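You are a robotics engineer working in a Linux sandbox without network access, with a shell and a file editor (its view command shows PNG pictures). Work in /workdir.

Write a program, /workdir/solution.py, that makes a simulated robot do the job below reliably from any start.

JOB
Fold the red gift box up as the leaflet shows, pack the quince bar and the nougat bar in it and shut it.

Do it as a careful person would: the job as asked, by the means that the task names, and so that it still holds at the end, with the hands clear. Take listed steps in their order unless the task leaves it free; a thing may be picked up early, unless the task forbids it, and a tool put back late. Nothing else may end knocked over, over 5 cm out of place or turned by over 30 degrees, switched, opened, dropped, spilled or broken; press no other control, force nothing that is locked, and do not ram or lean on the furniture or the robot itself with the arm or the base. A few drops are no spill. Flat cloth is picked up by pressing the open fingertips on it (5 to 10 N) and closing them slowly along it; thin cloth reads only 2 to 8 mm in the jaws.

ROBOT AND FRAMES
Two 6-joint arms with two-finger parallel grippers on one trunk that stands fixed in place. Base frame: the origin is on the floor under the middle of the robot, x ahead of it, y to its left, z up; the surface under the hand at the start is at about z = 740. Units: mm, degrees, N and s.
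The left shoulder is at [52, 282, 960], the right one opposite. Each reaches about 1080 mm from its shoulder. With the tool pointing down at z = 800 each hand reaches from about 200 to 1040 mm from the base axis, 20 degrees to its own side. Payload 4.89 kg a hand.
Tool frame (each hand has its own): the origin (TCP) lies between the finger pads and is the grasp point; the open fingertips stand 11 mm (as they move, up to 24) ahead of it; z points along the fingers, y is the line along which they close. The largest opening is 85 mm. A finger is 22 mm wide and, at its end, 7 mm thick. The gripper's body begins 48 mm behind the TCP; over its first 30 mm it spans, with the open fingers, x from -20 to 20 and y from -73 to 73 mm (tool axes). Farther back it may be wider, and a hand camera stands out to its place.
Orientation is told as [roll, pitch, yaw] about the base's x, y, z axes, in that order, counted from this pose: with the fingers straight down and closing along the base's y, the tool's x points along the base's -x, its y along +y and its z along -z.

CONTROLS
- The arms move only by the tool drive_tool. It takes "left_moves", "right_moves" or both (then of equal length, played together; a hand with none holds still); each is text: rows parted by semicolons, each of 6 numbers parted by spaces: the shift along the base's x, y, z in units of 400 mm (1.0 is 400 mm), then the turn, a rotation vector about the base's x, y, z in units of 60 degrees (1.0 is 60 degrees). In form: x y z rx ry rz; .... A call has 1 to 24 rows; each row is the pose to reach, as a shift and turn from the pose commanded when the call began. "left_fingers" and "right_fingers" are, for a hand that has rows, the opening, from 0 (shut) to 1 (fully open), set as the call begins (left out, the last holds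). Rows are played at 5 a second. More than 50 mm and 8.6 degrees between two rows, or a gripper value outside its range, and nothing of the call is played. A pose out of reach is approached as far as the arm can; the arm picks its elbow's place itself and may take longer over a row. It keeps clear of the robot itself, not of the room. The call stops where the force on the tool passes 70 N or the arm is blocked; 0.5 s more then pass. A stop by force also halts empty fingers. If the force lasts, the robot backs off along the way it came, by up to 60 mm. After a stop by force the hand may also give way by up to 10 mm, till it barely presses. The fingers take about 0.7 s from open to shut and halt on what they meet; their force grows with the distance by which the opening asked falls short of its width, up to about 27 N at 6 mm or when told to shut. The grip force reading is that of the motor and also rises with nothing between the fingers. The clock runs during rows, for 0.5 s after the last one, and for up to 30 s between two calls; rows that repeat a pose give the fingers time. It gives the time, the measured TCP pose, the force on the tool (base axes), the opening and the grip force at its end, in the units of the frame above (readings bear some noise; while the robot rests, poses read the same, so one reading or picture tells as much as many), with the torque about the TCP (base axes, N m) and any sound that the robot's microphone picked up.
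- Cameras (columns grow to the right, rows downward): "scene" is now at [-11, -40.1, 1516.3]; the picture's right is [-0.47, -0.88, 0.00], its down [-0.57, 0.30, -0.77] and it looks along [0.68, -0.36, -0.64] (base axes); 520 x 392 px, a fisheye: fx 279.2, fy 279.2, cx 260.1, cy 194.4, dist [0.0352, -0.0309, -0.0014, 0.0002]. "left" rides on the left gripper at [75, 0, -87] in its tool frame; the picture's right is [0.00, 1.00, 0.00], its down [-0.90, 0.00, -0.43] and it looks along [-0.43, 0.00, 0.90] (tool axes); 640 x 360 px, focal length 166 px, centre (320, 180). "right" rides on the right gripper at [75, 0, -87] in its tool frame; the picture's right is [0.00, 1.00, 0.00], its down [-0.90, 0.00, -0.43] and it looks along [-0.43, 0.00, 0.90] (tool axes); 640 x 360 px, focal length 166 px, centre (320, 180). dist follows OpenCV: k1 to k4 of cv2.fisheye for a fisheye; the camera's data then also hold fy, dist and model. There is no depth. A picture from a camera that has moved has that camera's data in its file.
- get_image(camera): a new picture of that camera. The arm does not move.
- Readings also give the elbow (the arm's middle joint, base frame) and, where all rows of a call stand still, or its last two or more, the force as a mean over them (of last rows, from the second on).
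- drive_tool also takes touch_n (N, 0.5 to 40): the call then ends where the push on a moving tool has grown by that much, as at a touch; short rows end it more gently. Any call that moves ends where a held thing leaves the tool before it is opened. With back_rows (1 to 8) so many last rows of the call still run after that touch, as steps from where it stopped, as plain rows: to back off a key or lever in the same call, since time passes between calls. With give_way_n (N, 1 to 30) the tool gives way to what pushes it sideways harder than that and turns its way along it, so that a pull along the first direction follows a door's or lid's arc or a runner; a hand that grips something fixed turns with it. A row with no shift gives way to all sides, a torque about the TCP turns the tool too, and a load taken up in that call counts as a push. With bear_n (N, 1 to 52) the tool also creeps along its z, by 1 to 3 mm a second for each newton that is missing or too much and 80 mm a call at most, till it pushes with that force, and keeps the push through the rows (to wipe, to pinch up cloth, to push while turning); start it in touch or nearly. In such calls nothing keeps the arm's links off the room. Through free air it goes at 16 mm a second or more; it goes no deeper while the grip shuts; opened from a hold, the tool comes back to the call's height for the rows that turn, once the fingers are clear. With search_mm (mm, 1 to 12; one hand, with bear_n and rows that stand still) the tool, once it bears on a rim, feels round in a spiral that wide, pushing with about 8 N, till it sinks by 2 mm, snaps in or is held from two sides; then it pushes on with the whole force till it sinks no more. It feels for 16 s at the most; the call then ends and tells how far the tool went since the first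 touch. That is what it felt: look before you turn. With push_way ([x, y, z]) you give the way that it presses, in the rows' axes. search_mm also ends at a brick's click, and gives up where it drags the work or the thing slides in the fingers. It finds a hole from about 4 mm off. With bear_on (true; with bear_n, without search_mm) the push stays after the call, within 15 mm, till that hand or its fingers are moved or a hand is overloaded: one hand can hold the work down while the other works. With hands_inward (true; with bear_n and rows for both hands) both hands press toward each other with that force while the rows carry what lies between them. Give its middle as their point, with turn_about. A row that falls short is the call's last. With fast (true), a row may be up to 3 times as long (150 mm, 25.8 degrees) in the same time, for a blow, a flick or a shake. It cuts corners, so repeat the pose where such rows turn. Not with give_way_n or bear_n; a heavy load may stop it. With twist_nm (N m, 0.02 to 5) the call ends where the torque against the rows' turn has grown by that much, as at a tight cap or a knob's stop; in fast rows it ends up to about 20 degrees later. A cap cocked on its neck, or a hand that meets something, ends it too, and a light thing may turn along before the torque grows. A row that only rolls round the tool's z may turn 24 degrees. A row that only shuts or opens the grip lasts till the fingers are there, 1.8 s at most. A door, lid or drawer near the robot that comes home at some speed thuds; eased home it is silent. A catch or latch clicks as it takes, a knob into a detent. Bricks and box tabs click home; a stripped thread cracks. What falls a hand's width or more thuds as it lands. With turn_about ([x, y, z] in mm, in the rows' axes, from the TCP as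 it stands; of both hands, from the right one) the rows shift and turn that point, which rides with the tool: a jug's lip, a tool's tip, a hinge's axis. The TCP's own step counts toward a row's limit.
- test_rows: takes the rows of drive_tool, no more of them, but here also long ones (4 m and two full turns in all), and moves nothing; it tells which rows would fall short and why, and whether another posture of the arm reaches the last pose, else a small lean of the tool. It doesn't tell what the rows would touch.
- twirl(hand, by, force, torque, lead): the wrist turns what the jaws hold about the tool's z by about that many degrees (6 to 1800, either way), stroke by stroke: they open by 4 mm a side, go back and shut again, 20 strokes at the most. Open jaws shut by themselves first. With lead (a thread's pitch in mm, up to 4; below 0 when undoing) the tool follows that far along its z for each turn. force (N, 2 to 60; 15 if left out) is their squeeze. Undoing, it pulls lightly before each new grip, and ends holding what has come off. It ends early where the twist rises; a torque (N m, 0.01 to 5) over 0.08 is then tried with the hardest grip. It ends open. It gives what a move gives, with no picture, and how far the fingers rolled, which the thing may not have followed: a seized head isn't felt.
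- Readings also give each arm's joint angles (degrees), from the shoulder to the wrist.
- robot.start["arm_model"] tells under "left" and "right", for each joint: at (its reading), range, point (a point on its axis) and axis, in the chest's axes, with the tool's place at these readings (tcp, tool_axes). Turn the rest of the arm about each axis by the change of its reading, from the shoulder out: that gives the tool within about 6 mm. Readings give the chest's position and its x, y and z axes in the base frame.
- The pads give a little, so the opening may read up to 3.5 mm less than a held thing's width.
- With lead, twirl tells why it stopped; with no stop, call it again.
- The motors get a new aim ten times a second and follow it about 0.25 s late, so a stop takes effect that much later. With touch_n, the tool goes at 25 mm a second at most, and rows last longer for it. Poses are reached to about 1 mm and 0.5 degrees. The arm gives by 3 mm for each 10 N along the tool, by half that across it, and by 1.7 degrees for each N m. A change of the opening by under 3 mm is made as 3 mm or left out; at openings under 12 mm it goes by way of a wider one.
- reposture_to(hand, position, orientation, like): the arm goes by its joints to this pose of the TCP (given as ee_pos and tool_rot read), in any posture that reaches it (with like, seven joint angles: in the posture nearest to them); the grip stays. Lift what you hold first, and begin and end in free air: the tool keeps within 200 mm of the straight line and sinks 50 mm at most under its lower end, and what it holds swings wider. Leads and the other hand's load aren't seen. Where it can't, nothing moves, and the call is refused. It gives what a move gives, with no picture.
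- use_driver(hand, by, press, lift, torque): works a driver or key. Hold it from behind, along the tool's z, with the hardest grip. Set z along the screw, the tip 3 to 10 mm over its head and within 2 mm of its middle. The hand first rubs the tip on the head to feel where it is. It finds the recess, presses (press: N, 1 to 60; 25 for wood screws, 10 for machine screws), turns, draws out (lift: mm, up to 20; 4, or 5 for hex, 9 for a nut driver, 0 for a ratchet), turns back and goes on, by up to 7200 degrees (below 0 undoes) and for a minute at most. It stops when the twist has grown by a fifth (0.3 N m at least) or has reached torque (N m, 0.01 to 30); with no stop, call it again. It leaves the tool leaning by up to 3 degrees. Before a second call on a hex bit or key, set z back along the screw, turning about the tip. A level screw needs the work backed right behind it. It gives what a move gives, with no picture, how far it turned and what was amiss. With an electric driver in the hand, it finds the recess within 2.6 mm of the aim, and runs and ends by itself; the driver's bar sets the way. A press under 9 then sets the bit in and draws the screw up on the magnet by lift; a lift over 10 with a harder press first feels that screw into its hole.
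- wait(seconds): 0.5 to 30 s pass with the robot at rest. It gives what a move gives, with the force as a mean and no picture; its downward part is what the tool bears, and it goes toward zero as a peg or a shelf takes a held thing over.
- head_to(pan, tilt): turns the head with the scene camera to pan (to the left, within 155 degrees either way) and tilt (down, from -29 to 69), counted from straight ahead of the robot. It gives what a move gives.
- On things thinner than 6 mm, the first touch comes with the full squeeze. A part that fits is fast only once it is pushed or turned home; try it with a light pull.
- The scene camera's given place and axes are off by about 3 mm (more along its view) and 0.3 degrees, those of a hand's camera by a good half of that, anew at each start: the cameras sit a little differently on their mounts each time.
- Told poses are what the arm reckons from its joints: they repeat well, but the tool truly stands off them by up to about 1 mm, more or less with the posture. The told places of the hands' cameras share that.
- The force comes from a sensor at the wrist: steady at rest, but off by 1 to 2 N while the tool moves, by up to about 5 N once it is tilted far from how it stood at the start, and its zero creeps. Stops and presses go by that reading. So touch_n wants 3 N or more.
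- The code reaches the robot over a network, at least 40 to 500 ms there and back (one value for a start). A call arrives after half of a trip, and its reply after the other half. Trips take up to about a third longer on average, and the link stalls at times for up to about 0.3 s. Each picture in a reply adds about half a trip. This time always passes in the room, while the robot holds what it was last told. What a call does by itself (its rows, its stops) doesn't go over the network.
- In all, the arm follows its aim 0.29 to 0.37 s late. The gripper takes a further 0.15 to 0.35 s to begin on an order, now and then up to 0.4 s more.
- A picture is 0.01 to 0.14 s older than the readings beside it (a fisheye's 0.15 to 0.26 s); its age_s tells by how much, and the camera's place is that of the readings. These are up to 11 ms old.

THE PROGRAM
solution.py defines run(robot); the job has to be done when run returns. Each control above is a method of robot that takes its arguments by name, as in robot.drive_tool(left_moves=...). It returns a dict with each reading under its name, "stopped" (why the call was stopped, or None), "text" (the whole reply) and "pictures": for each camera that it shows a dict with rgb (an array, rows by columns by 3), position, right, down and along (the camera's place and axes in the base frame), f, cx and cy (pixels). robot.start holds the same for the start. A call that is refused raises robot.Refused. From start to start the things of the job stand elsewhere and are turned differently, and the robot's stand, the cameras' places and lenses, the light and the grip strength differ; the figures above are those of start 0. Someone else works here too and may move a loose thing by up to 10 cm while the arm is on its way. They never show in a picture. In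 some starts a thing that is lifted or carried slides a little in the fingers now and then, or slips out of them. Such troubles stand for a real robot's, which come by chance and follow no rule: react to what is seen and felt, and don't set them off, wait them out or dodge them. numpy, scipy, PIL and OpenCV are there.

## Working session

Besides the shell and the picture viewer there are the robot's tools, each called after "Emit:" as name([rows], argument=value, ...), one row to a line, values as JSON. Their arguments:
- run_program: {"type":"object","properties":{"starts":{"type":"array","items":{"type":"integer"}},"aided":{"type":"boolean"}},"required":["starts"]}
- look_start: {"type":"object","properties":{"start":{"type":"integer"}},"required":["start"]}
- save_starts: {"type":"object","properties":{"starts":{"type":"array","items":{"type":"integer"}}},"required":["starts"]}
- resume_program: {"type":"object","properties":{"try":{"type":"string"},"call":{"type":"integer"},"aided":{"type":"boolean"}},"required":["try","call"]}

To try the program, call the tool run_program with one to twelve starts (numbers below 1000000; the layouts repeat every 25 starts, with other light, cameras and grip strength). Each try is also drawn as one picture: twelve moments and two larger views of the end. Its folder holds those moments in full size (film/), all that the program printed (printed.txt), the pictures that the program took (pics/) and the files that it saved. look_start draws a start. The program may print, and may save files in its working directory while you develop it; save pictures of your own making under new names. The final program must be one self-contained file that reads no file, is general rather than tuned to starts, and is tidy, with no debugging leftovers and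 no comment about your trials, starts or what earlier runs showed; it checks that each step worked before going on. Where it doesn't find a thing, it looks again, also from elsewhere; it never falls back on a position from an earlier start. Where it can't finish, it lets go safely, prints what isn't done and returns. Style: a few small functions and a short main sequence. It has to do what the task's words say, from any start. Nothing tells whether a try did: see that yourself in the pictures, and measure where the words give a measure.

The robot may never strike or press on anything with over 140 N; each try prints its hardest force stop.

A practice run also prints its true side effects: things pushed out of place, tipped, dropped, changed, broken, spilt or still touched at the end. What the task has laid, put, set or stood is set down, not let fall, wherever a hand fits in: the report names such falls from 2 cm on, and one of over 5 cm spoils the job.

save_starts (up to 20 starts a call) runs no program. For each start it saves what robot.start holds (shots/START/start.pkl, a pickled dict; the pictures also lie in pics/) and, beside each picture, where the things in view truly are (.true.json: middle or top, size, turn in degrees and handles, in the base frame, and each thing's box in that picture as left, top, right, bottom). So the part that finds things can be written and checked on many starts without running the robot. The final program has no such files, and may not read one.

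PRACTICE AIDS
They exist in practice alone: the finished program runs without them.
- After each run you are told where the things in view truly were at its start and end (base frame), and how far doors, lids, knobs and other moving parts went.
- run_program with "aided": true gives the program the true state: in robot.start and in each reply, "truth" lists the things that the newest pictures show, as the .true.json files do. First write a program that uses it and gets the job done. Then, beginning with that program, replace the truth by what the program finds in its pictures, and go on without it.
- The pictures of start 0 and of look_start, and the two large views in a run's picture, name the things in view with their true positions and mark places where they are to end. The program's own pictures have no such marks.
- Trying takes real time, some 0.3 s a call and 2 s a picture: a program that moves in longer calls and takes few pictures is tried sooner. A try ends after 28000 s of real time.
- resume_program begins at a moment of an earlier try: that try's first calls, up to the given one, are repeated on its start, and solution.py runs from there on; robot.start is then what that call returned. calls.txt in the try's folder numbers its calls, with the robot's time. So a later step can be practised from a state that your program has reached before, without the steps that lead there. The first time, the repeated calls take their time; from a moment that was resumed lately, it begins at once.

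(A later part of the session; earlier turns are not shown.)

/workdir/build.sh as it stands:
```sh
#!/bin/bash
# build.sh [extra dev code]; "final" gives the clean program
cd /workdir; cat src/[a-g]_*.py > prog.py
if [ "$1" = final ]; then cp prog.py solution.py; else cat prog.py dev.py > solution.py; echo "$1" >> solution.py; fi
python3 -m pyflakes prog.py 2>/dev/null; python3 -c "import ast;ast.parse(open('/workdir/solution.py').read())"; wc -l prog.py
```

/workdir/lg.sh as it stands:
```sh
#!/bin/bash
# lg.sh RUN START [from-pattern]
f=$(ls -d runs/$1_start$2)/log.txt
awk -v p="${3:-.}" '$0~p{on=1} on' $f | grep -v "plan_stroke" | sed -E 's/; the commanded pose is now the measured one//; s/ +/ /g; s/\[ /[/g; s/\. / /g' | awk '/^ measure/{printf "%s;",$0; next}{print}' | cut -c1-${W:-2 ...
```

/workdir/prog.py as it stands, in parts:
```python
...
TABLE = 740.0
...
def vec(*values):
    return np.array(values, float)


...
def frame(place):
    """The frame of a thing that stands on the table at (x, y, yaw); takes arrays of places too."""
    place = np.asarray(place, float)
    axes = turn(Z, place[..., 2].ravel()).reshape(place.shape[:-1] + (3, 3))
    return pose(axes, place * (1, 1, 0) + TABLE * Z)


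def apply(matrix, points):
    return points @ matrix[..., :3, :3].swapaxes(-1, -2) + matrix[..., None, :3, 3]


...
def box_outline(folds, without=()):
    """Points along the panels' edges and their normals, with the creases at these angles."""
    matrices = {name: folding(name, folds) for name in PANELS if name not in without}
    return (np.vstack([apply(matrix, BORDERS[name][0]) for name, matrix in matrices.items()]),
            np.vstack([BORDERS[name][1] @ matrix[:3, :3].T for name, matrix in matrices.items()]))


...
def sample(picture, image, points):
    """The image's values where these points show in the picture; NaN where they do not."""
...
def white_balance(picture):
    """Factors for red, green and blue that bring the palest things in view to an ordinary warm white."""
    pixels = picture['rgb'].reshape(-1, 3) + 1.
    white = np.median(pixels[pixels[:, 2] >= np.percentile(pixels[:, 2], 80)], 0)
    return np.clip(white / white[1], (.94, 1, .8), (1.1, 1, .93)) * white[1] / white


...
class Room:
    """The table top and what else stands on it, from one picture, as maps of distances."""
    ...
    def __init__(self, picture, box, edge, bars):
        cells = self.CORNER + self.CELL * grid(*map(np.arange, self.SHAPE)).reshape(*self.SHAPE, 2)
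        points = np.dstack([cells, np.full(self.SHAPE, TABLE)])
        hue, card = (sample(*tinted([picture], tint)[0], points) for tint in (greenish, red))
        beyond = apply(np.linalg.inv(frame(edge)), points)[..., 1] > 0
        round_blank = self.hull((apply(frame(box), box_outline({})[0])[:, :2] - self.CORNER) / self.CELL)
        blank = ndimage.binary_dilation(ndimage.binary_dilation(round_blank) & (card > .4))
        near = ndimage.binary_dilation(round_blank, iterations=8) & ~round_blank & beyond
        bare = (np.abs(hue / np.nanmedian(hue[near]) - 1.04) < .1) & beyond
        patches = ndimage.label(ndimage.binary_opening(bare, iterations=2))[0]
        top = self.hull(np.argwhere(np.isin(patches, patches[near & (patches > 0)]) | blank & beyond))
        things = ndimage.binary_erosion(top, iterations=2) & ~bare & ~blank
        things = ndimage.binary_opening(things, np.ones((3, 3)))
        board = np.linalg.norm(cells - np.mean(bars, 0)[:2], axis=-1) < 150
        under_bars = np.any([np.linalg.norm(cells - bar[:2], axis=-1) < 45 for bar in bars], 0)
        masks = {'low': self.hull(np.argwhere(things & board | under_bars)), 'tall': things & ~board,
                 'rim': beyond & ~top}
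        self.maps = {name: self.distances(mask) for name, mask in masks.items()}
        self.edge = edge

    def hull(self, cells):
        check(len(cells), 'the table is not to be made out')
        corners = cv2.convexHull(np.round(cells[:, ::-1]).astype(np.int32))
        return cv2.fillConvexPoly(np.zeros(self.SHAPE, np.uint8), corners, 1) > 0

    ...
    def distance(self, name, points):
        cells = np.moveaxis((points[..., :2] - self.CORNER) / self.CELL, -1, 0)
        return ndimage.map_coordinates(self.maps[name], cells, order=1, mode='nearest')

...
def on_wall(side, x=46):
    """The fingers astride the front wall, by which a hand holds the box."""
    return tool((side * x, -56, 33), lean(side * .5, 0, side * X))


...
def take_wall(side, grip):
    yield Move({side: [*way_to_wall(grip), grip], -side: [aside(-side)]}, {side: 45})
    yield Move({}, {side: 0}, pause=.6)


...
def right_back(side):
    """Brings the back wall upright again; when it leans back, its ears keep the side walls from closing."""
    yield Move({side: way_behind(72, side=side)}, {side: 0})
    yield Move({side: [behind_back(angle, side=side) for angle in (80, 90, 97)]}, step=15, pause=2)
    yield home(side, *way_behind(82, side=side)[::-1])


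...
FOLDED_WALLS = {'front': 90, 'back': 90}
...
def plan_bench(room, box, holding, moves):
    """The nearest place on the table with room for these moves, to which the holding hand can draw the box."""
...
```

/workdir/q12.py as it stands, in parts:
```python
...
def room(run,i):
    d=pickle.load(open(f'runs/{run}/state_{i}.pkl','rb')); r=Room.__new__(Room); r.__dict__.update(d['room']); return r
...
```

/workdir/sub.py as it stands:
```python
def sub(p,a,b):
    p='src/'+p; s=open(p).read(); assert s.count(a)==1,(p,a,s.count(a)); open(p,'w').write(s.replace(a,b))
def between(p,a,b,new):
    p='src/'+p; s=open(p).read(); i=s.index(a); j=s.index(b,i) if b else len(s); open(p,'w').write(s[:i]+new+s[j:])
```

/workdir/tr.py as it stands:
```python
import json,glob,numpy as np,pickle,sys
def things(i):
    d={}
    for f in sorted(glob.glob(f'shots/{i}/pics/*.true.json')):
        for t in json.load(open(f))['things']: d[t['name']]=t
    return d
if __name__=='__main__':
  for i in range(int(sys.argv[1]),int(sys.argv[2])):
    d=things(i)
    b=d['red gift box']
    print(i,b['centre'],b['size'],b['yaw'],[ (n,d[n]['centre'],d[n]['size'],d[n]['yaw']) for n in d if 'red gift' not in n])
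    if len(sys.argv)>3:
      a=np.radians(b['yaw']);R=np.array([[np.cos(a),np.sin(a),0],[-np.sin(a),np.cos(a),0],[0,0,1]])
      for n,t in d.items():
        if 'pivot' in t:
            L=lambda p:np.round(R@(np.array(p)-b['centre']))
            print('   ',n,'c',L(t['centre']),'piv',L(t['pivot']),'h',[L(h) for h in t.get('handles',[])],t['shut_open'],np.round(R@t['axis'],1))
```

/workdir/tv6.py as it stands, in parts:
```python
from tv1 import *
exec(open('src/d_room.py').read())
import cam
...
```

```bash
cd /workdir && ls runs/068_start142 | head -40; cat dev.py; W=200 ./lg.sh 068 142 | head -90
```

```text
calls.txt
film
film.png
log.txt
looks.pkl
pics
printed.txt
solution.py
state_0.pkl
state_1.pkl
state_10.pkl
state_11.pkl
state_12.pkl
state_13.pkl
state_14.pkl
state_15.pkl
state_2.pkl
state_3.pkl
state_4.pkl
state_5.pkl
state_6.pkl
state_7.pkl
state_8.pkl
state_9.pkl

# ======================= dev hooks =======================
import pickle, time as _time
np.set_printoptions(precision=1,suppress=True,linewidth=250)
TRUTH={}; LOG=open('log.txt','w'); STATE={}
def log(*a): print(*a,file=LOG,flush=True)
def _pictures(self,*cams):
    out=[]
    for c in cams:
        r=self.robot.get_image(camera=c); out.append({**r['pictures'][c],'rgb':r['pictures'][c]['rgb']*self.gains[c]})
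        if c!='right' or len(cams)==1: TRUTH.clear()
        TRUTH.update({t['name'].replace('red gift box ',''):t for t in r.get('truth',[])})
    return out
Arms.pictures=_pictures
def true_place():
    b=TRUTH.get('red gift box')
    if not b: return None
    yaw=b['yaw']
    for a,c in(('left inner wall','right inner wall'),):
        if a in TRUTH and c in TRUTH and abs(TRUTH.get('left outer wall',{}).get('now',9))<3 and abs(TRUTH.get('right outer wall',{}).get('now',9))<3:
            d=np.subtract(TRUTH[c]['centre'],TRUTH[a]['centre']); yaw=yaw+wrap(np.degrees(np.arctan2(d[1],d[0]))-yaw,180)
    return vec(*b['centre'][:2],yaw)
def angles(): return ' '.join('%s=%.0f'%(''.join(w[0] for w in n.split()),t['now']) for n,t in sorted(TRUTH.items()) if abs(t.get('now',0))>2.5)
_look=Job.look
def look(self):
    _look(self)
    if TRUTH and self.folds: TRUTH.update({t['name'].replace('red gift box ',''):t for t in self.arms.robot.get_image(camera='scene').get('truth',[])})
    STATE.setdefault('looks',[]).append((self.arms.reading['time'],dict(self.folds),self.place,{k:{a:b for a,b in v.items() if a in('now','centre','yaw')} for k,v in TRUTH.items()},[{k:v for k,v in p.items() if k!='rgb'} for p in self.pictures],self.holder))
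    pickle.dump(STATE['looks'],open('looks.pkl','wb'))
Job.look=look
def report(self,what):
    t=true_place(); sc=contrast(self.views,box_outline(self.folds),frame(self.place),4)
    e=None if t is None else (self.place-t)@frame(t)[:3,:3]
    if e is not None: e[2]=wrap(e[2])
    a=angles(); same=a==STATE.get('a'); STATE['a']=a
    log('  t%d'%self.arms.reading['time'],what,'q%.2f'%sc,'err',e,'' if same else a)
_locate=Job.locate
def locate(self,*u):
    m=_locate(self,*u); report(self,'at %s moved %.0f'%(self.place.round(),m)); return m
Job.locate=locate
_judge=Job.judge
def judge(self,o):
    o=list(o); _judge(self,o); log('    measure',*[(k,self.folds[k]) for k in o[0]])
    if self.holder: report(self,'held')
Job.judge=judge
_ll=lid_likeness
def lid_likeness(p,pl,a):
    if a==70: log('    lid',max((round(float(_ll(p,pl,b)),2),b) for b in range(70,98)))
    return _ll(p,pl,a)
_send=Arms.send
def send(self,rows,grip):
    try: return _send(self,rows,grip)
    finally:
        extra=[l for l in self.reading['text'].split('\n') if l and 'as much as was asked' not in l and 'so far' not in l and not l.startswith(('left_','right_','time','chest','head','left joints','right joints'))]
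        if extra: log('   >>',self.reading['time'],' | '.join(extra)[:230])
Arms.send=send
def traced(name,after=None):
    f=globals()[name]
    def g(*a,**k):
        r=f(*a,**k); log('  ',name,*(after(a,r) if after else [r])); return r
    globals()[name]=g
traced('plan_station'); traced('plan_bench',lambda a,r:[r,'%.0f'%a[0].leeway_for(a[3],r[None])[0]])
traced('plan_stroke',lambda a,r:[r[0].round(),*[v[0] for v in r[1].values()]]); 
traced('see_bar',lambda a,r:[a[1].name,r,[(t['centre'],t['yaw'],t.get('tilt')) for n,t in TRUTH.items() if n==a[1].name],'w',a[0].arms.width(1)])
LAST=None
_co=carry_out
def carry_out(job,name,step,*a):
    idx=[x[0] for x in STEPS].index(name)
    def logged(job,*a):
        log('#%d'%idx,name,'call',NCALL[0])
        try: step(job,*a)
        except Exception as t: log('TROUBLE',repr(t),'call',NCALL[0]); raise
    ok=_co(job,name,logged,*a)
    if job.room: pickle.dump({k:v for k,v in job.__dict__.items() if k in('folds','place','holder')}|{'room':job.room.__dict__,'bars':[job.bars[b] for b in BARS],'t':job.arms.reading['time']},open('state_%d.pkl'%idx,'wb'))
    return ok and idx!=LAST
NCALL=[0]
class Counting:
    def __init__(s,r): s.r=r; s.start=r.start; s.Refused=r.Refused
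    def __getattr__(s,n):
        def f(**k): NCALL[0]+=1; return getattr(s.r,n)(**k)
        return f
_run=run
def run(robot): _run(Counting(robot))
VERBOSE=False
_send2=Arms.send
def send2(self,rows,grip):
    try: return _send2(self,rows,grip)
    finally:
        if VERBOSE:
            r=self.reading; TRUTH.update({t['name'].replace('red gift box ',''):t for t in r.get('truth',[])}); a=angles().split(); old=STATE.get('v',[]); STATE['v']=a
            log('   . t%.0f'%r['time'],'L',np.round(r['left_ft_force']),r['left_gripper_width'],'R',np.round(r['right_ft_force']),r['right_gripper_width'],' '.join(x for x in a if x not in old))
Arms.send=send2
def resumed(robot,folder,step,**over):
    d=pickle.load(open(f'/workdir/runs/{folder}/state_{step}.pkl','rb')); job=Job(robot)
    job.arms.gains={c:white_balance({'rgb':cv2.imread(f'/workdir/runs/{folder}/pics/000_{c}.png')[...,::-1]}) for c in('scene','left','right')}
    job.room=Room.__new__(Room); job.room.__dict__.update(d['room']); job.bars=dict(zip(BARS,d['bars']))
    job.folds,job.place,job.holder=d['folds'],d['place'],d['holder']; job.__dict__.update(over); return job
def run_from(folder,step,**over):
    def run(robot):
        job=resumed(Counting(robot),folder,step,**over)
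        for st in STEPS[step+1:]:
            if not carry_out(job,*st): break
    return run
def filmed(job,moves,*cams):
    for m in moves:
        job.play([m]); job.arms.pictures(*cams); t=true_place()
        log('   F',None if t is None else ((t-job.place)@frame(job.place)[:3,:3]),angles_new())
def angles_new():
    a=angles().split(); old=STATE.get('v2',[]); STATE['v2']=a; return ' '.join(x for x in a if x not in old)
_play=Job.play
def play(self,moves):
    if getattr(moves,'__name__','')!='raise_back' or not TRUTH: return _play(self,moves)
    for i,m in enumerate(moves):
        _play(self,[m])
        if i==3:
            self.arms.pictures('right'); inv=np.linalg.inv(frame(self.place))
            if 'red gift box' in TRUTH and 'back wall' in TRUTH:
                a,b=[(inv@(*TRUTH[n]['centre'],1))[:3] for n in('red gift box','back wall')]; t=np.degrees(np.arctan2(*(b-a)[[2,1]]))
                log('   rocked %.0f edge true %.1f est %.1f'%(t,a[1]-(a[2]-.7)/np.tan(np.radians(t))+.6,(inv@frame(self.room.edge))[1,3]),angles())
Job.play=play
#0 find the things call 0
#1 raise the back wall call 3
 t19 at [747 174 -156.] moved 10 q0.37 err None 
 plan_station [663.3 298 -135 ]
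 t28 at [748 172 -156.] moved 3 q0.23 err None 
 t53 at [676 299 -137.] moved 14 q0.32 err None 
 t61 at [676 298 -138.] moved 1 q0.22 err None 
 t76 at [661 301 -133.] moved 5 q0.32 err None 
 t123 at [659 305 -134.] moved 5 q0.25 err None 
 measure ('back', 54);#2 crease the back wall call 46
 t126 at [659 305 -134.] moved 0 q0.29 err None 
 measure ('back', 54); t173 at [659 305 -134.] moved 0 q0.26 err None 
 measure ('back', 86);#3 crease the front wall call 64
 t216 at [662 303 -135.] moved 5 q0.31 err None 
 measure ('front', 82);#4 fold the right ears in call 78
 t220 at [661 303 -135.] moved 0 q0.40 err None 
 plan_bench [686.5 253.5 -124.8] 39
 t241 at [688 253 -125.] moved 1 q0.47 err None 
 measure ('back', 74); t274 held q0.16 err None 
#5 fold the left ears in call 104
 t282 at [689 251 -125.] moved 2 q0.37 err None 
 plan_bench [663.7 226.4 -115.3] 42
 t303 at [666 225 -115.] moved 3 q0.37 err None 
 measure ('back', 78); t336 held q0.18 err None 
#6 lock the left side wall call 132
 measure ('back', 78); t338 held q0.18 err None 
 plan_bench [615.9 200.2 -95.5] 30
 t352 at [619 201 -96.] moved 3 q0.36 err None 
 measure ('back', 86); t375 held q0.19 err None 
 plan_bench [618.5 200.8 -95.7] 26
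 measure ('back', 86); t393 held q0.19 err None 
 plan_bench [618.5 200.8 -95.7] 26
 plan_bench [618.5 200.8 -95.7] 35
 >> 431.0 heard: click, click
#7 lock the right side wall call 171
 measure ('back', 86); t437 held q0.18 err None 
 t445 at [621 201 -96.] moved 3 q0.39 err None 
 plan_bench [646.2 201.2 -96.1] 35
 t465 at [649 201 -96.] moved 3 q0.39 err None 
TROUBLE Trouble('the tabs of a side wall did not click home') call 220
#7 lock the right side wall call 223
 t546 at [651 200 -96.] moved 3 q0.30 err None 
 measure ('back', 88); t550 at [651 201 -96.] moved 1 q0.31 err None 
 plan_bench [651.4 200.8 -96.2] 35
 measure (('outer', 1), 48) (('inner', 1), 120); t557 held q0.35 err None 
 >> 603.0 heard: click, click
#8 place the box for packing call 252
 plan_bench [651.4 200.8 -96.2] 27
#9 pack the quince bar call 254
 t614 at [653 200 -96.] moved 2 q0.41 err None 
 see_bar quince bar [419.1 -75 269.3] [] w 85.0
 see_bar quince bar [418.8 -75.3 268.9] [] w 85.0
 see_bar quince bar [666.7 226.4 -7.4] [] w 46.4
 t649 at [653 199 -97.] moved 2 q0.35 err None 
#10 pack the nougat bar call 275
 t655 at [656 200 -97.] moved 3 q0.41 err None 
 see_bar nougat bar [503.4 -79.3 -97.5] [] w 85.0
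 see_bar nougat bar [502.1 -82.4 -98.7] [] w 85.0
 see_bar nougat bar [663.6 170.8 -6.1] [] w 42.1
 t690 at [656 198 -97.] moved 2 q0.39 err None 
#11 fold the tuck flap call 296
 t695 at [657 200 -96.] moved 3 q0.43 err None 
 plan_bench [656.9 199.8 -96.2] 41
#12 fold the left wing call 310
 plan_bench [656.9 199.8 -96.2] 57
#13 fold the right wing call 316
 t751 at [658 199 -96.] moved 2 q0.41 err None 
 plan_bench [658.5 199.3 -96.2] 39
#14 place the box for shutting call 329
 plan_bench [633.5 199.3 -76.2] 33
 t786 at [635 199 -77.] moved 2 q0.40 err None 
#15 shut the lid call 340
 t800 at [636 199 -77.] moved 1 q0.41 err None 
 t844 at [638 200 -77.] moved 1 q0.39 err None 
 lid (0.93, 93)
```

```bash
cd /workdir && ls runs/068_start142/pics | head -8; cat runs/068_start142/printed.txt | head -30; cat > rm1.py <<'EOF'
import sys,json,pickle,glob,cv2,numpy as np
exec(open('prog.py').read())
def load(f):
    d=json.load(open(f.replace('.png','.json'))); d={k:(np.array(v) if isinstance(v,list) else v) for k,v in d.items()}
    d['rgb']=cv2.imread(f)[...,::-1].astype(float); return d
tiles=[]
for folder in sys.argv[1:]:
    f=sorted(glob.glob(f'runs/{folder}/pics/*_scene.png'))[1]; p=load(f)
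    S=2
    xs=np.arange(250,1000,S); ys=np.arange(-500,600,S)
    pts=np.dstack([*np.meshgrid(xs[::-1],ys[::-1],indexing='ij'),np.full((len(xs),len(ys)),TABLE+4)])
    im=np.dstack([np.nan_to_num(sample(p,p['rgb'][...,c],pts)) for c in (2,1,0)]).astype(np.uint8).copy()
    d=pickle.load(open(f'runs/{folder}/state_0.pkl','rb')); room=Room.__new__(Room); room.__dict__.update(d['room'])
    for n,c in (('low',(255,0,0)),('tall',(0,160,0))):
        m=(room.distance(n,pts)<0).astype(np.uint8); cs,_=cv2.findContours(m,cv2.RETR_LIST,cv2.CHAIN_APPROX_NONE); cv2.drawContours(im,cs,-1,c,1)
    for k in (6,):
        d=pickle.load(open(f'runs/{folder}/state_{k}.pkl','rb'))
        o=apply(frame(d['place']),box_outline(FOLDED_WALLS)[0])
        for q in o: cv2.circle(im,(int((ys[-1]-q[1])/S),int((xs[-1]-q[0])/S)),1,(0,0,0),-1)
    tiles.append(im)
while len(tiles)%2 and len(tiles)>1: tiles.append(tiles[0]*0)
cv2.imwrite('v.png',tiles[0] if len(tiles)==1 else np.vstack([np.hstack(tiles[i:i+2]) for i in range(0,len(tiles),2)]))
EOF
python3 rm1.py 068_start142 068_start129 068_start136 068_start145
```

```text
000_left.json
000_left.png
000_right.json
000_right.png
000_scene.json
000_scene.png
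003_scene.json
003_scene.png
Trying to lock the right side wall: the tabs of a side wall did not click home.
The box is folded, packed and shut.
```

View /workdir/v.png

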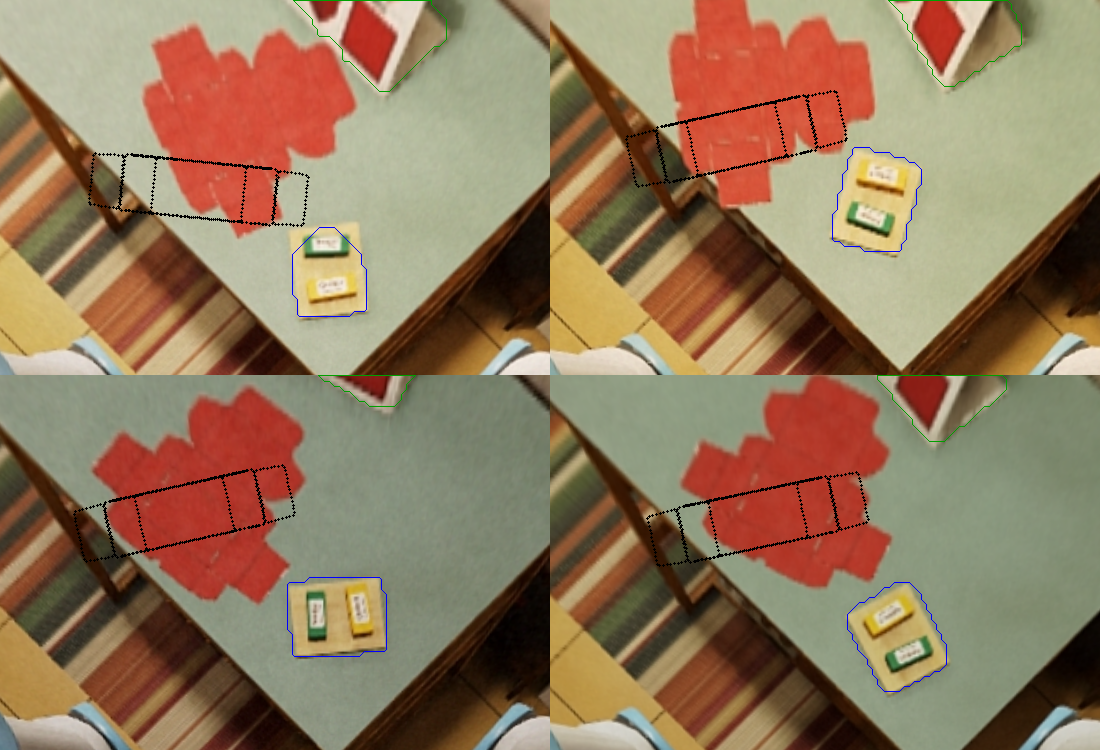

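```bash
cd /workdir && cp -r src src_w11 && python3 - <<'EOF'
from sub import sub
sub('src/d_room.py',"""        things = ndimage.binary_erosion(top, iterations=2) & ~bare & ~blank
        things = ndimage.binary_opening(things, np.ones((3, 3)))
        board = np.linalg.norm(cells - np.mean(bars, 0)[:2], axis=-1) < 150
        under_bars = np.any([np.linalg.norm(cells - bar[:2], axis=-1) < 45 for bar in bars], 0)
        masks = {'low': self.hull(np.argwhere(things & board | under_bars)), 'tall': things & ~board,
                 'rim': beyond & ~top}
""","""        under_bars = np.any([(np.abs((cells - bar[:2]) @ frame(bar)[:2, :2]) < (55, 28)).all(-1) for bar in bars], 0)
        things = ndimage.binary_erosion(top, iterations=2) & ~bare & ~blank | under_bars
        things = ndimage.binary_opening(things, np.ones((3, 3)))
        board = np.linalg.norm(cells - np.mean(bars, 0)[:2], axis=-1) < 150
        masks = {'low': self.hull(np.argwhere(things & board)), 'tall': things & ~board, 'rim': beyond & ~top}
""")
EOF
./build.sh; cat mk.sh; cat > rm2.py <<'EOF'
import sys,json,pickle,glob,cv2,numpy as np
exec(open('prog.py').read())
def load(f):
    d=json.load(open(f.replace('.png','.json'))); d={k:(np.array(v) if isinstance(v,list) else v) for k,v in d.items()}
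    d['rgb']=cv2.imread(f)[...,::-1].astype(float); return d
tiles=[]
for folder in sorted(glob.glob('runs/059_*')+glob.glob('runs/068_*')+glob.glob('runs/041_*')):
    fs=sorted(glob.glob(f'{folder}/pics/*_scene.png'))
    try: d=pickle.load(open(f'{folder}/state_0.pkl','rb'))
    except Exception as e: print(folder,e); continue
    p=load(fs[1]); p['rgb']=p['rgb']*white_balance(load(fs[0]))
    old=Room.__new__(Room); old.__dict__.update(d['room'])
    new=Room(p,d['place'],old.edge,d['bars'])
    c=np.mean(d['bars'],0); S=1.6
    xs=c[0]+np.arange(-150,150,S); ys=c[1]+np.arange(-150,150,S)
    pts=np.dstack([*np.meshgrid(xs[::-1],ys[::-1],indexing='ij'),np.full((len(xs),len(ys)),TABLE+4)])
    im=np.dstack([np.nan_to_num(sample(p,p['rgb'][...,c],pts)) for c in (2,1,0)]).clip(0,255).astype(np.uint8).copy()
    for room,c in ((old,(0,0,255)),(new,(255,0,0))):
        m=(room.distance('low',pts)<0).astype(np.uint8); cs,_=cv2.findContours(m,cv2.RETR_LIST,cv2.CHAIN_APPROX_NONE); cv2.drawContours(im,cs,-1,c,1)
    cv2.putText(im,folder.split('start')[1],(2,12),0,.45,(0,0,0)); tiles.append(im)
while len(tiles)%7: tiles.append(tiles[0]*0)
cv2.imwrite('v.png',np.vstack([np.hstack(tiles[i:i+7]) for i in range(0,len(tiles),7)]))
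EOF
python3 rm2.py
```

```text
1347 prog.py
#!/bin/bash
cd /workdir; python3 mock2.py $(seq 0 2 24) > m1.out 2>&1 & python3 mock2.py $(seq 1 2 23) > m2.out 2>&1; wait
cat m1.out m2.out | grep -v "The box is\|calls" | cut -c1-150 | awk '/^[0-9]+$/{printf "\n%s:",$0; next}{gsub(/ +/," "); gsub(/carry_out>/,""); gsub(/call /,""); gsub(/ \/ /,"/"); printf "%s;",$0}' | grep -v ':$' | cut -c1-500Traceback (most recent call last):
  File "<stdin>", line 2, in <module>
  File "/workdir/sub.py", line 2, in sub
    p='src/'+p; s=open(p).read(); assert s.count(a)==1,(p,a,s.count(a)); open(p,'w').write(s.replace(a,b))
                  ~~~~^^^
FileNotFoundError: [Errno 2] No such file or directory: 'src/src/d_room.py'
```

View /workdir/v.png

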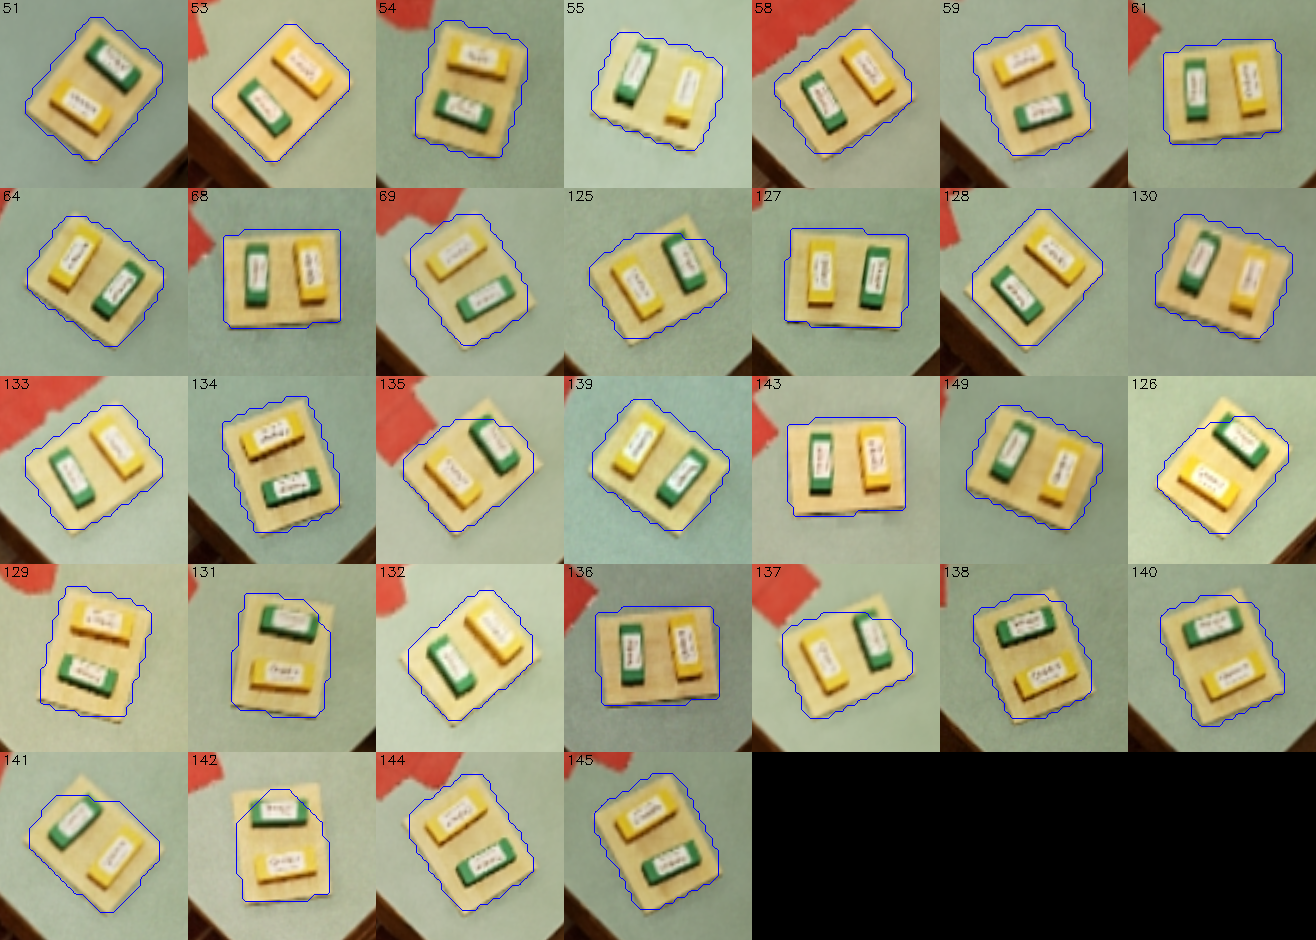

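```bash
cd /workdir && python3 - <<'EOF'
from sub import sub
sub('d_room.py',"""        things = ndimage.binary_erosion(top, iterations=2) & ~bare & ~blank
        things = ndimage.binary_opening(things, np.ones((3, 3)))
        board = np.linalg.norm(cells - np.mean(bars, 0)[:2], axis=-1) < 150
        under_bars = np.any([np.linalg.norm(cells - bar[:2], axis=-1) < 45 for bar in bars], 0)
        masks = {'low': self.hull(np.argwhere(things & board | under_bars)), 'tall': things & ~board,
                 'rim': beyond & ~top}
""","""        under_bars = np.any([(np.abs((cells - bar[:2]) @ frame(bar)[:2, :2]) < (55, 28)).all(-1) for bar in bars], 0)
        things = ndimage.binary_erosion(top, iterations=2) & ~bare & ~blank | under_bars
        things = ndimage.binary_opening(things, np.ones((3, 3)))
        board = np.linalg.norm(cells - np.mean(bars, 0)[:2], axis=-1) < 150
        masks = {'low': self.hull(np.argwhere(things & board)), 'tall': things & ~board, 'rim': beyond & ~top}
""")
EOF
./build.sh; python3 rm2.py
```

```text
1346 prog.py
```

View /workdir/v.png

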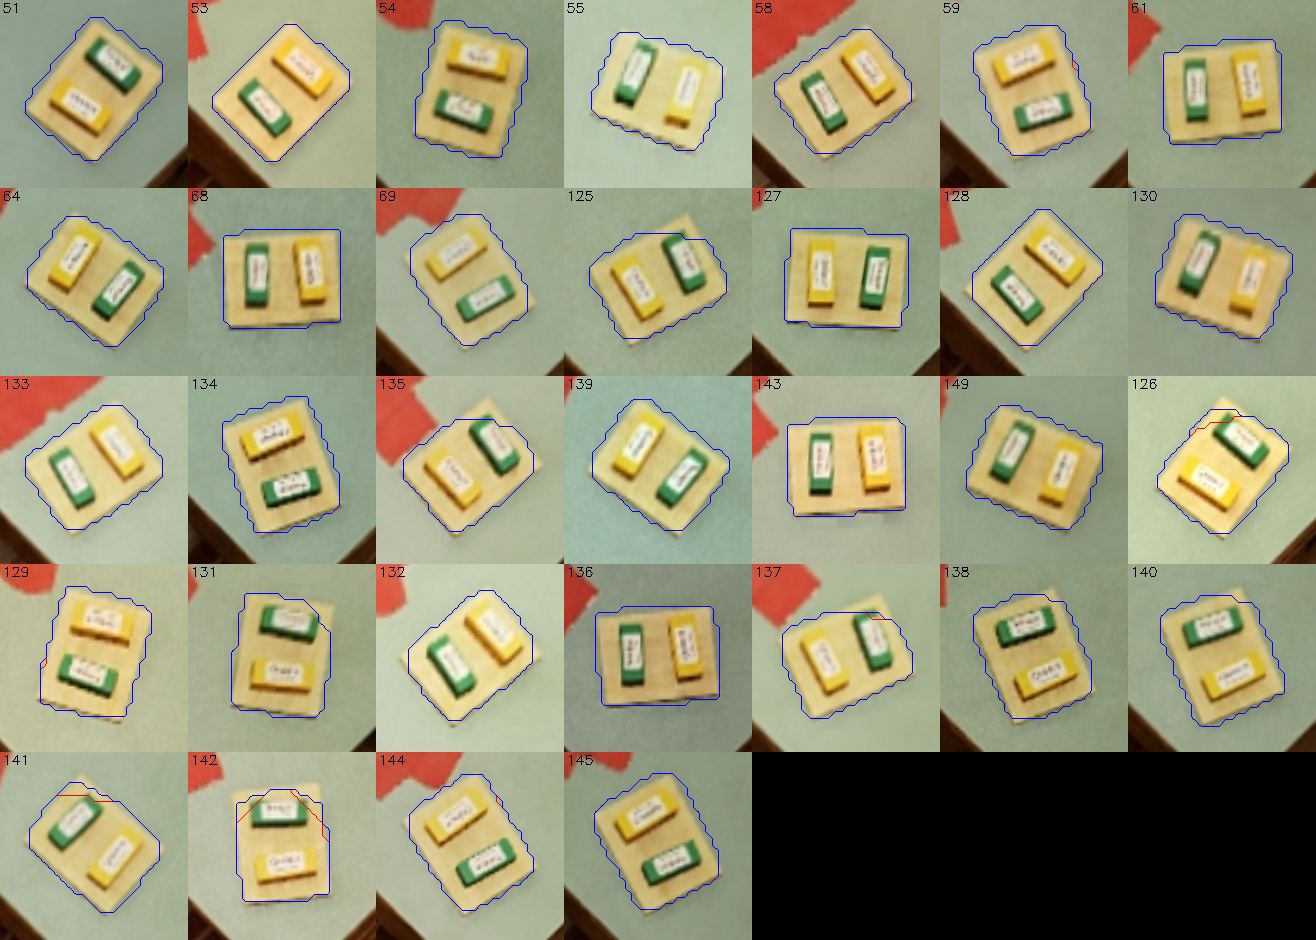

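```bash
cd /workdir && python3 - <<'EOF'
from sub import sub
sub('d_room.py',"< (55, 28)).all","< (62, 42)).all")
EOF
./build.sh; python3 rm2.py
```

```text
1346 prog.py
```

View /workdir/v.png

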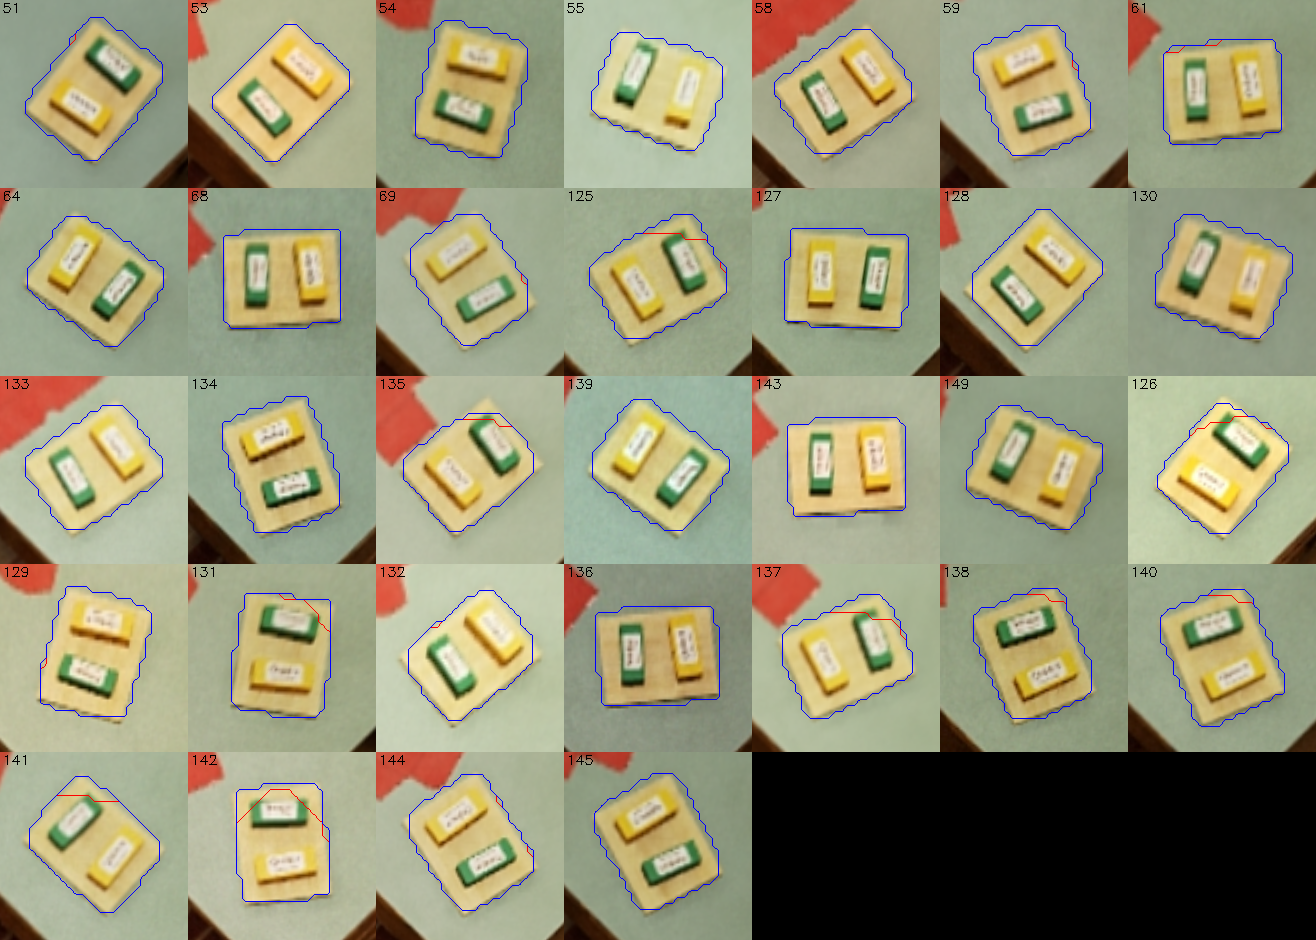

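```bash
cd /workdir; cat m1.out m2.out > m_old.out; time ./mk.sh
```

```text
0:Traceback (most recent last):; File "/workdir/mock2.py", line 50, in <module>; for i in sys.argv[1:]: dry(int(i)); ~~~^^^^^^^^; File "/workdir/mock2.py", line 48, in dry; ~~~~~^^^; File "/workdir/prog.py", line 1343, in run; if not carry_out(job, *step):; ~~~~~~~~~^^^^^^^^^^^^; File "/workdir/prog.py", line 1332, in carry_out; step(job, *arguments); ~~~~^^^^^^^^^^^^^^^^^; File "/workdir/prog.py", line 1170, in fold_ears; job.check_folded(side, ear); ~~~~~~~~~~~~~~~~^^^^^^^^^^^; File "/workdir/
1:Traceback (most recent last):; File "/workdir/mock2.py", line 50, in <module>; for i in sys.argv[1:]: dry(int(i)); ~~~^^^^^^^^; File "/workdir/mock2.py", line 48, in dry; ~~~~~^^^; File "/workdir/prog.py", line 1343, in run; if not carry_out(job, *step):; ~~~~~~~~~^^^^^^^^^^^^; File "/workdir/prog.py", line 1332, in carry_out; step(job, *arguments); ~~~~^^^^^^^^^^^^^^^^^; File "/workdir/prog.py", line 1170, in fold_ears; job.check_folded(side, ear); ~~~~~~~~~~~~~~~~^^^^^^^^^^^; File "/workdir/
real	0m10.088s
user	0m19.149s
sys	0m0.393s
```

```bash
cd /workdir && cat mock2.py; tail -5 m1.out
```

```text
# kinematic dry run with perfect fake perception: python3 mock2.py 2 4 ...
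import sys,pickle,numpy as np
import prog as S
from prog import *
import tp1
from tr import things
np.set_printoptions(precision=0,suppress=True)
class Fake:
    class Refused(Exception): pass
    def __init__(s,start):
        s.start=dict(start); s.st=dict(start); s.t=0; s.n=0; s.job=None
        s.p={h:pose(Rotation.from_euler('xyz',start[n+'_tool_rot'],degrees=True).as_matrix()*(-1,1,-1),start[n+'_ee_pos']) for h,n in HANDS.items()}
    def head_to(s,**k): pass
    def get_image(s,camera): return {'pictures':{camera:s.start['pictures'][camera]}}
    def drive_tool(s,**a):
        seq={}
        for h,n in HANDS.items():
            rows=np.array([[float(v) for v in r.split()] for r in a[n+'_moves'].split(';')]); T=s.p[h]; assert len(rows)<=24
            seq[h]=pose(Rotation.from_rotvec(rows[:,3:]*60,degrees=True).as_matrix()@T[:3,:3],T[:3,3]+rows[:,:3]*400); A=np.concatenate([T[None],seq[h]])
            assert np.linalg.norm(np.diff(A[:,:3,3],axis=0),axis=1).max()<=50
            assert np.degrees(Rotation.from_matrix(A[1:,:3,:3]@A[:-1,:3,:3].swapaxes(1,2)).magnitude()).max()<=8.6
            s.p[h]=A[-1]; s.st[n+'_ee_pos']=A[-1,:3,3]
            if n+'_fingers' in a: assert 0<=a[n+'_fingers']<=1; s.st[n+'_gripper_width']=a[n+'_fingers']*85+8*(27<a[n+'_fingers']*85<33)+6*(a[n+'_fingers']==0)
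            q=posture(h,A)[0]; dq=np.abs(np.diff(q,axis=0)).max(0)
            if wrap(dq).max()>35 or dq[5]>180: print('   jump',s.where(),n,dq)
        if s.job.room:
            L=s.job.room.leeway(seq)
            if L.min()<LIMIT and "carry" not in s.where().split(">")[-1]:
                k=L.argmin(); print('   call',s.n,s.where(),k+1,'/',len(L),tp1.why(s.job.room,[Move({h:[shifted(seq[h][k],-TABLE*Z)] for h in HANDS})],vec(0,0,0),1)[0][:2])
        s.t+=len(rows)*.2+.8; s.n+=1; s.st.update(time=s.t,text='click' if 'press_side' in s.moving() else '',stopped=None); return dict(s.st)
    def moving(s):
        f=sys._getframe()
        while f:
            if f.f_code.co_name=='play' and 'moves' in f.f_locals: return str(f.f_locals['moves'])
            f=f.f_back
        return ''
    def where(s):
        import traceback; return '>'.join(f.name for f in traceback.extract_stack() if f.filename.endswith('prog.py') and f.name not in('run','play','go','send'))
LIMIT=3
def dry(i,shift=(0,0,0)):
    start=pickle.load(open(f'shots/{i}/start.pkl','rb')); f=Fake(start); room,b=tp1.room_of(i); T=things(i)
    def survey(job):
        f.job=job; job.pictures=[]; next(job.overview()); job.room=room; job.place=b+shift; job.bars={bar:vec(*T[bar.name]['centre'][:2],T[bar.name]['yaw']) for bar in BARS}
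    S.STEPS[0]=('s',survey); S.Job.look=lambda s:0; S.Job.pictures=[]; S.Job.locate=lambda s,*u:0; S.refind_edge=lambda *a:(None,0); S.see_bar=lambda job,bar,guess,*a:guess.copy()
    def judge(s,o):
        o=list(o)[0]; n=list(o)[0]; s.folds[n]={'back':50 if s.folds.get('back')==50 else 86,'lid':s.folds.get('lid',0)}.get(n,s.folds.get(n))
    S.Job.judge=judge; S.Job.card_share=lambda *a:0; S.tinted=lambda p,t:[0]
    print(i); S.run(f); print('  calls',f.n,'time',round(f.t))
if __name__=='__main__':
    for i in sys.argv[1:]: dry(int(i))
    ~~~~~~~~~~~~~~~~^^^^^^^^^^^
  File "/workdir/prog.py", line 1033, in check_folded
    check(np.mean(sample(*view, spots) > .4) < .8, 'a flap still stands out')
                  ~~~~~~^^^^^^^^^^^^^^
TypeError: Value after * must be an iterable, not int
```

```bash
cd /workdir && sed -i 's/S.Job.card_share=lambda \*a:0;/S.Job.check_folded=lambda *a:0; S.lid_likeness=lambda p,pl,a:1-abs(a-90)\/50;/' mock2.py && grep -n "def room_of" -A14 tp1.py; time ./mk.sh
```

```text
7:def room_of(i):
8-    P=pickle.load(open(f'shots/{i}/start.pkl','rb'))['pictures']; T=things(i); b=true_place(T); e,q=find_edge(P["scene"],b)
9-    pic=dict(P['scene']); R=Room(pic,b,e,[vec(*T[bar.name]['centre'][:2],T[bar.name]['yaw']) for bar in BARS])
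10-    # drop the left gripper's shadow: keep only the largest tall patch
11-    m=R.maps['tall']<0; cells=R.CORNER+R.CELL*grid(*map(np.arange,R.SHAPE)).reshape(*R.SHAPE,2)
12-    inl=(cells-e[:2])@frame(e)[:2,1]; m&=inl>400
13-    l,n=ndimage.label(m); m=l==1+np.argmax([(l==k+1).sum() for k in range(n)]); R.maps['tall']=R.distances(m)
14-    return R,b
15-def why(room,moves,place,first=0):
16-    stops=[{s:watch(s) for s in HANDS}]; idx=[-1]
17-    for k,move in enumerate(moves):
18-        for i in range(max(map(len,move.paths.values()),default=0)):
19-            stops.append({**stops[-1],**{s:path[min(i,len(path)-1)] for s,path in move.paths.items()}}); idx.append(k)
20-    stops,idx=stops[first:],idx[first:]; out=[]; B={}; low,high=JOINT_RANGES.T
21-    for s in HANDS:

5: 23 start_back_wall 8/8 (-6, 'rjoint2'); 24 start_back_wall 10/10 (2, 'rreach0'); 28 start_back_wall 6/14 (3, 'rgap2'); 37 crease_wall 7/8 (-2, 'rgap2'); 38 crease_wall 4/20 (-6, 'rjoint2');
9: 3 start_back_wall>slide_to_edge>slide 10/11 (0, 'lreach0'); 4 start_back_wall>slide_to_edge>slide 1/3 (2, 'lreach0');
real	8m1.304s
user	15m3.343s
sys	0m14.218s
```

```bash
cd /workdir && grep -v "The box is\|calls" m_old.out | grep -v '^[0-9]*$' | head; ./build.sh final; python3 - <<'EOF'
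import pickle,numpy as np
from prog import *
d=pickle.load(open('runs/068_start142/state_6.pkl','rb')); room=Room.__new__(Room); room.__dict__.update(d['room'])
print(plan_bench(room,vec(0,0,0),list(take_wall(1,on_wall(1))),list(right_back(-1))))
EOF
grep -n -i "truth\|pickle\|open(\|start [0-9]\|trial\|debug" solution.py; awk 'length>120' solution.py | wc -l; cmp prog.py solution.py
```

```text
   call 29 carry_out>start_back_wall 8 / 8 (-6, 'rjoint2')
   call 30 carry_out>start_back_wall 10 / 10 (2, 'rreach0')
   call 34 carry_out>start_back_wall 6 / 14 (3, 'rgap2')
   call 43 carry_out>crease_wall 7 / 8 (-2, 'rgap2')
   call 44 carry_out>crease_wall 4 / 20 (-6, 'rjoint2')
1346 prog.py
[0. 0. 0.]
0
```

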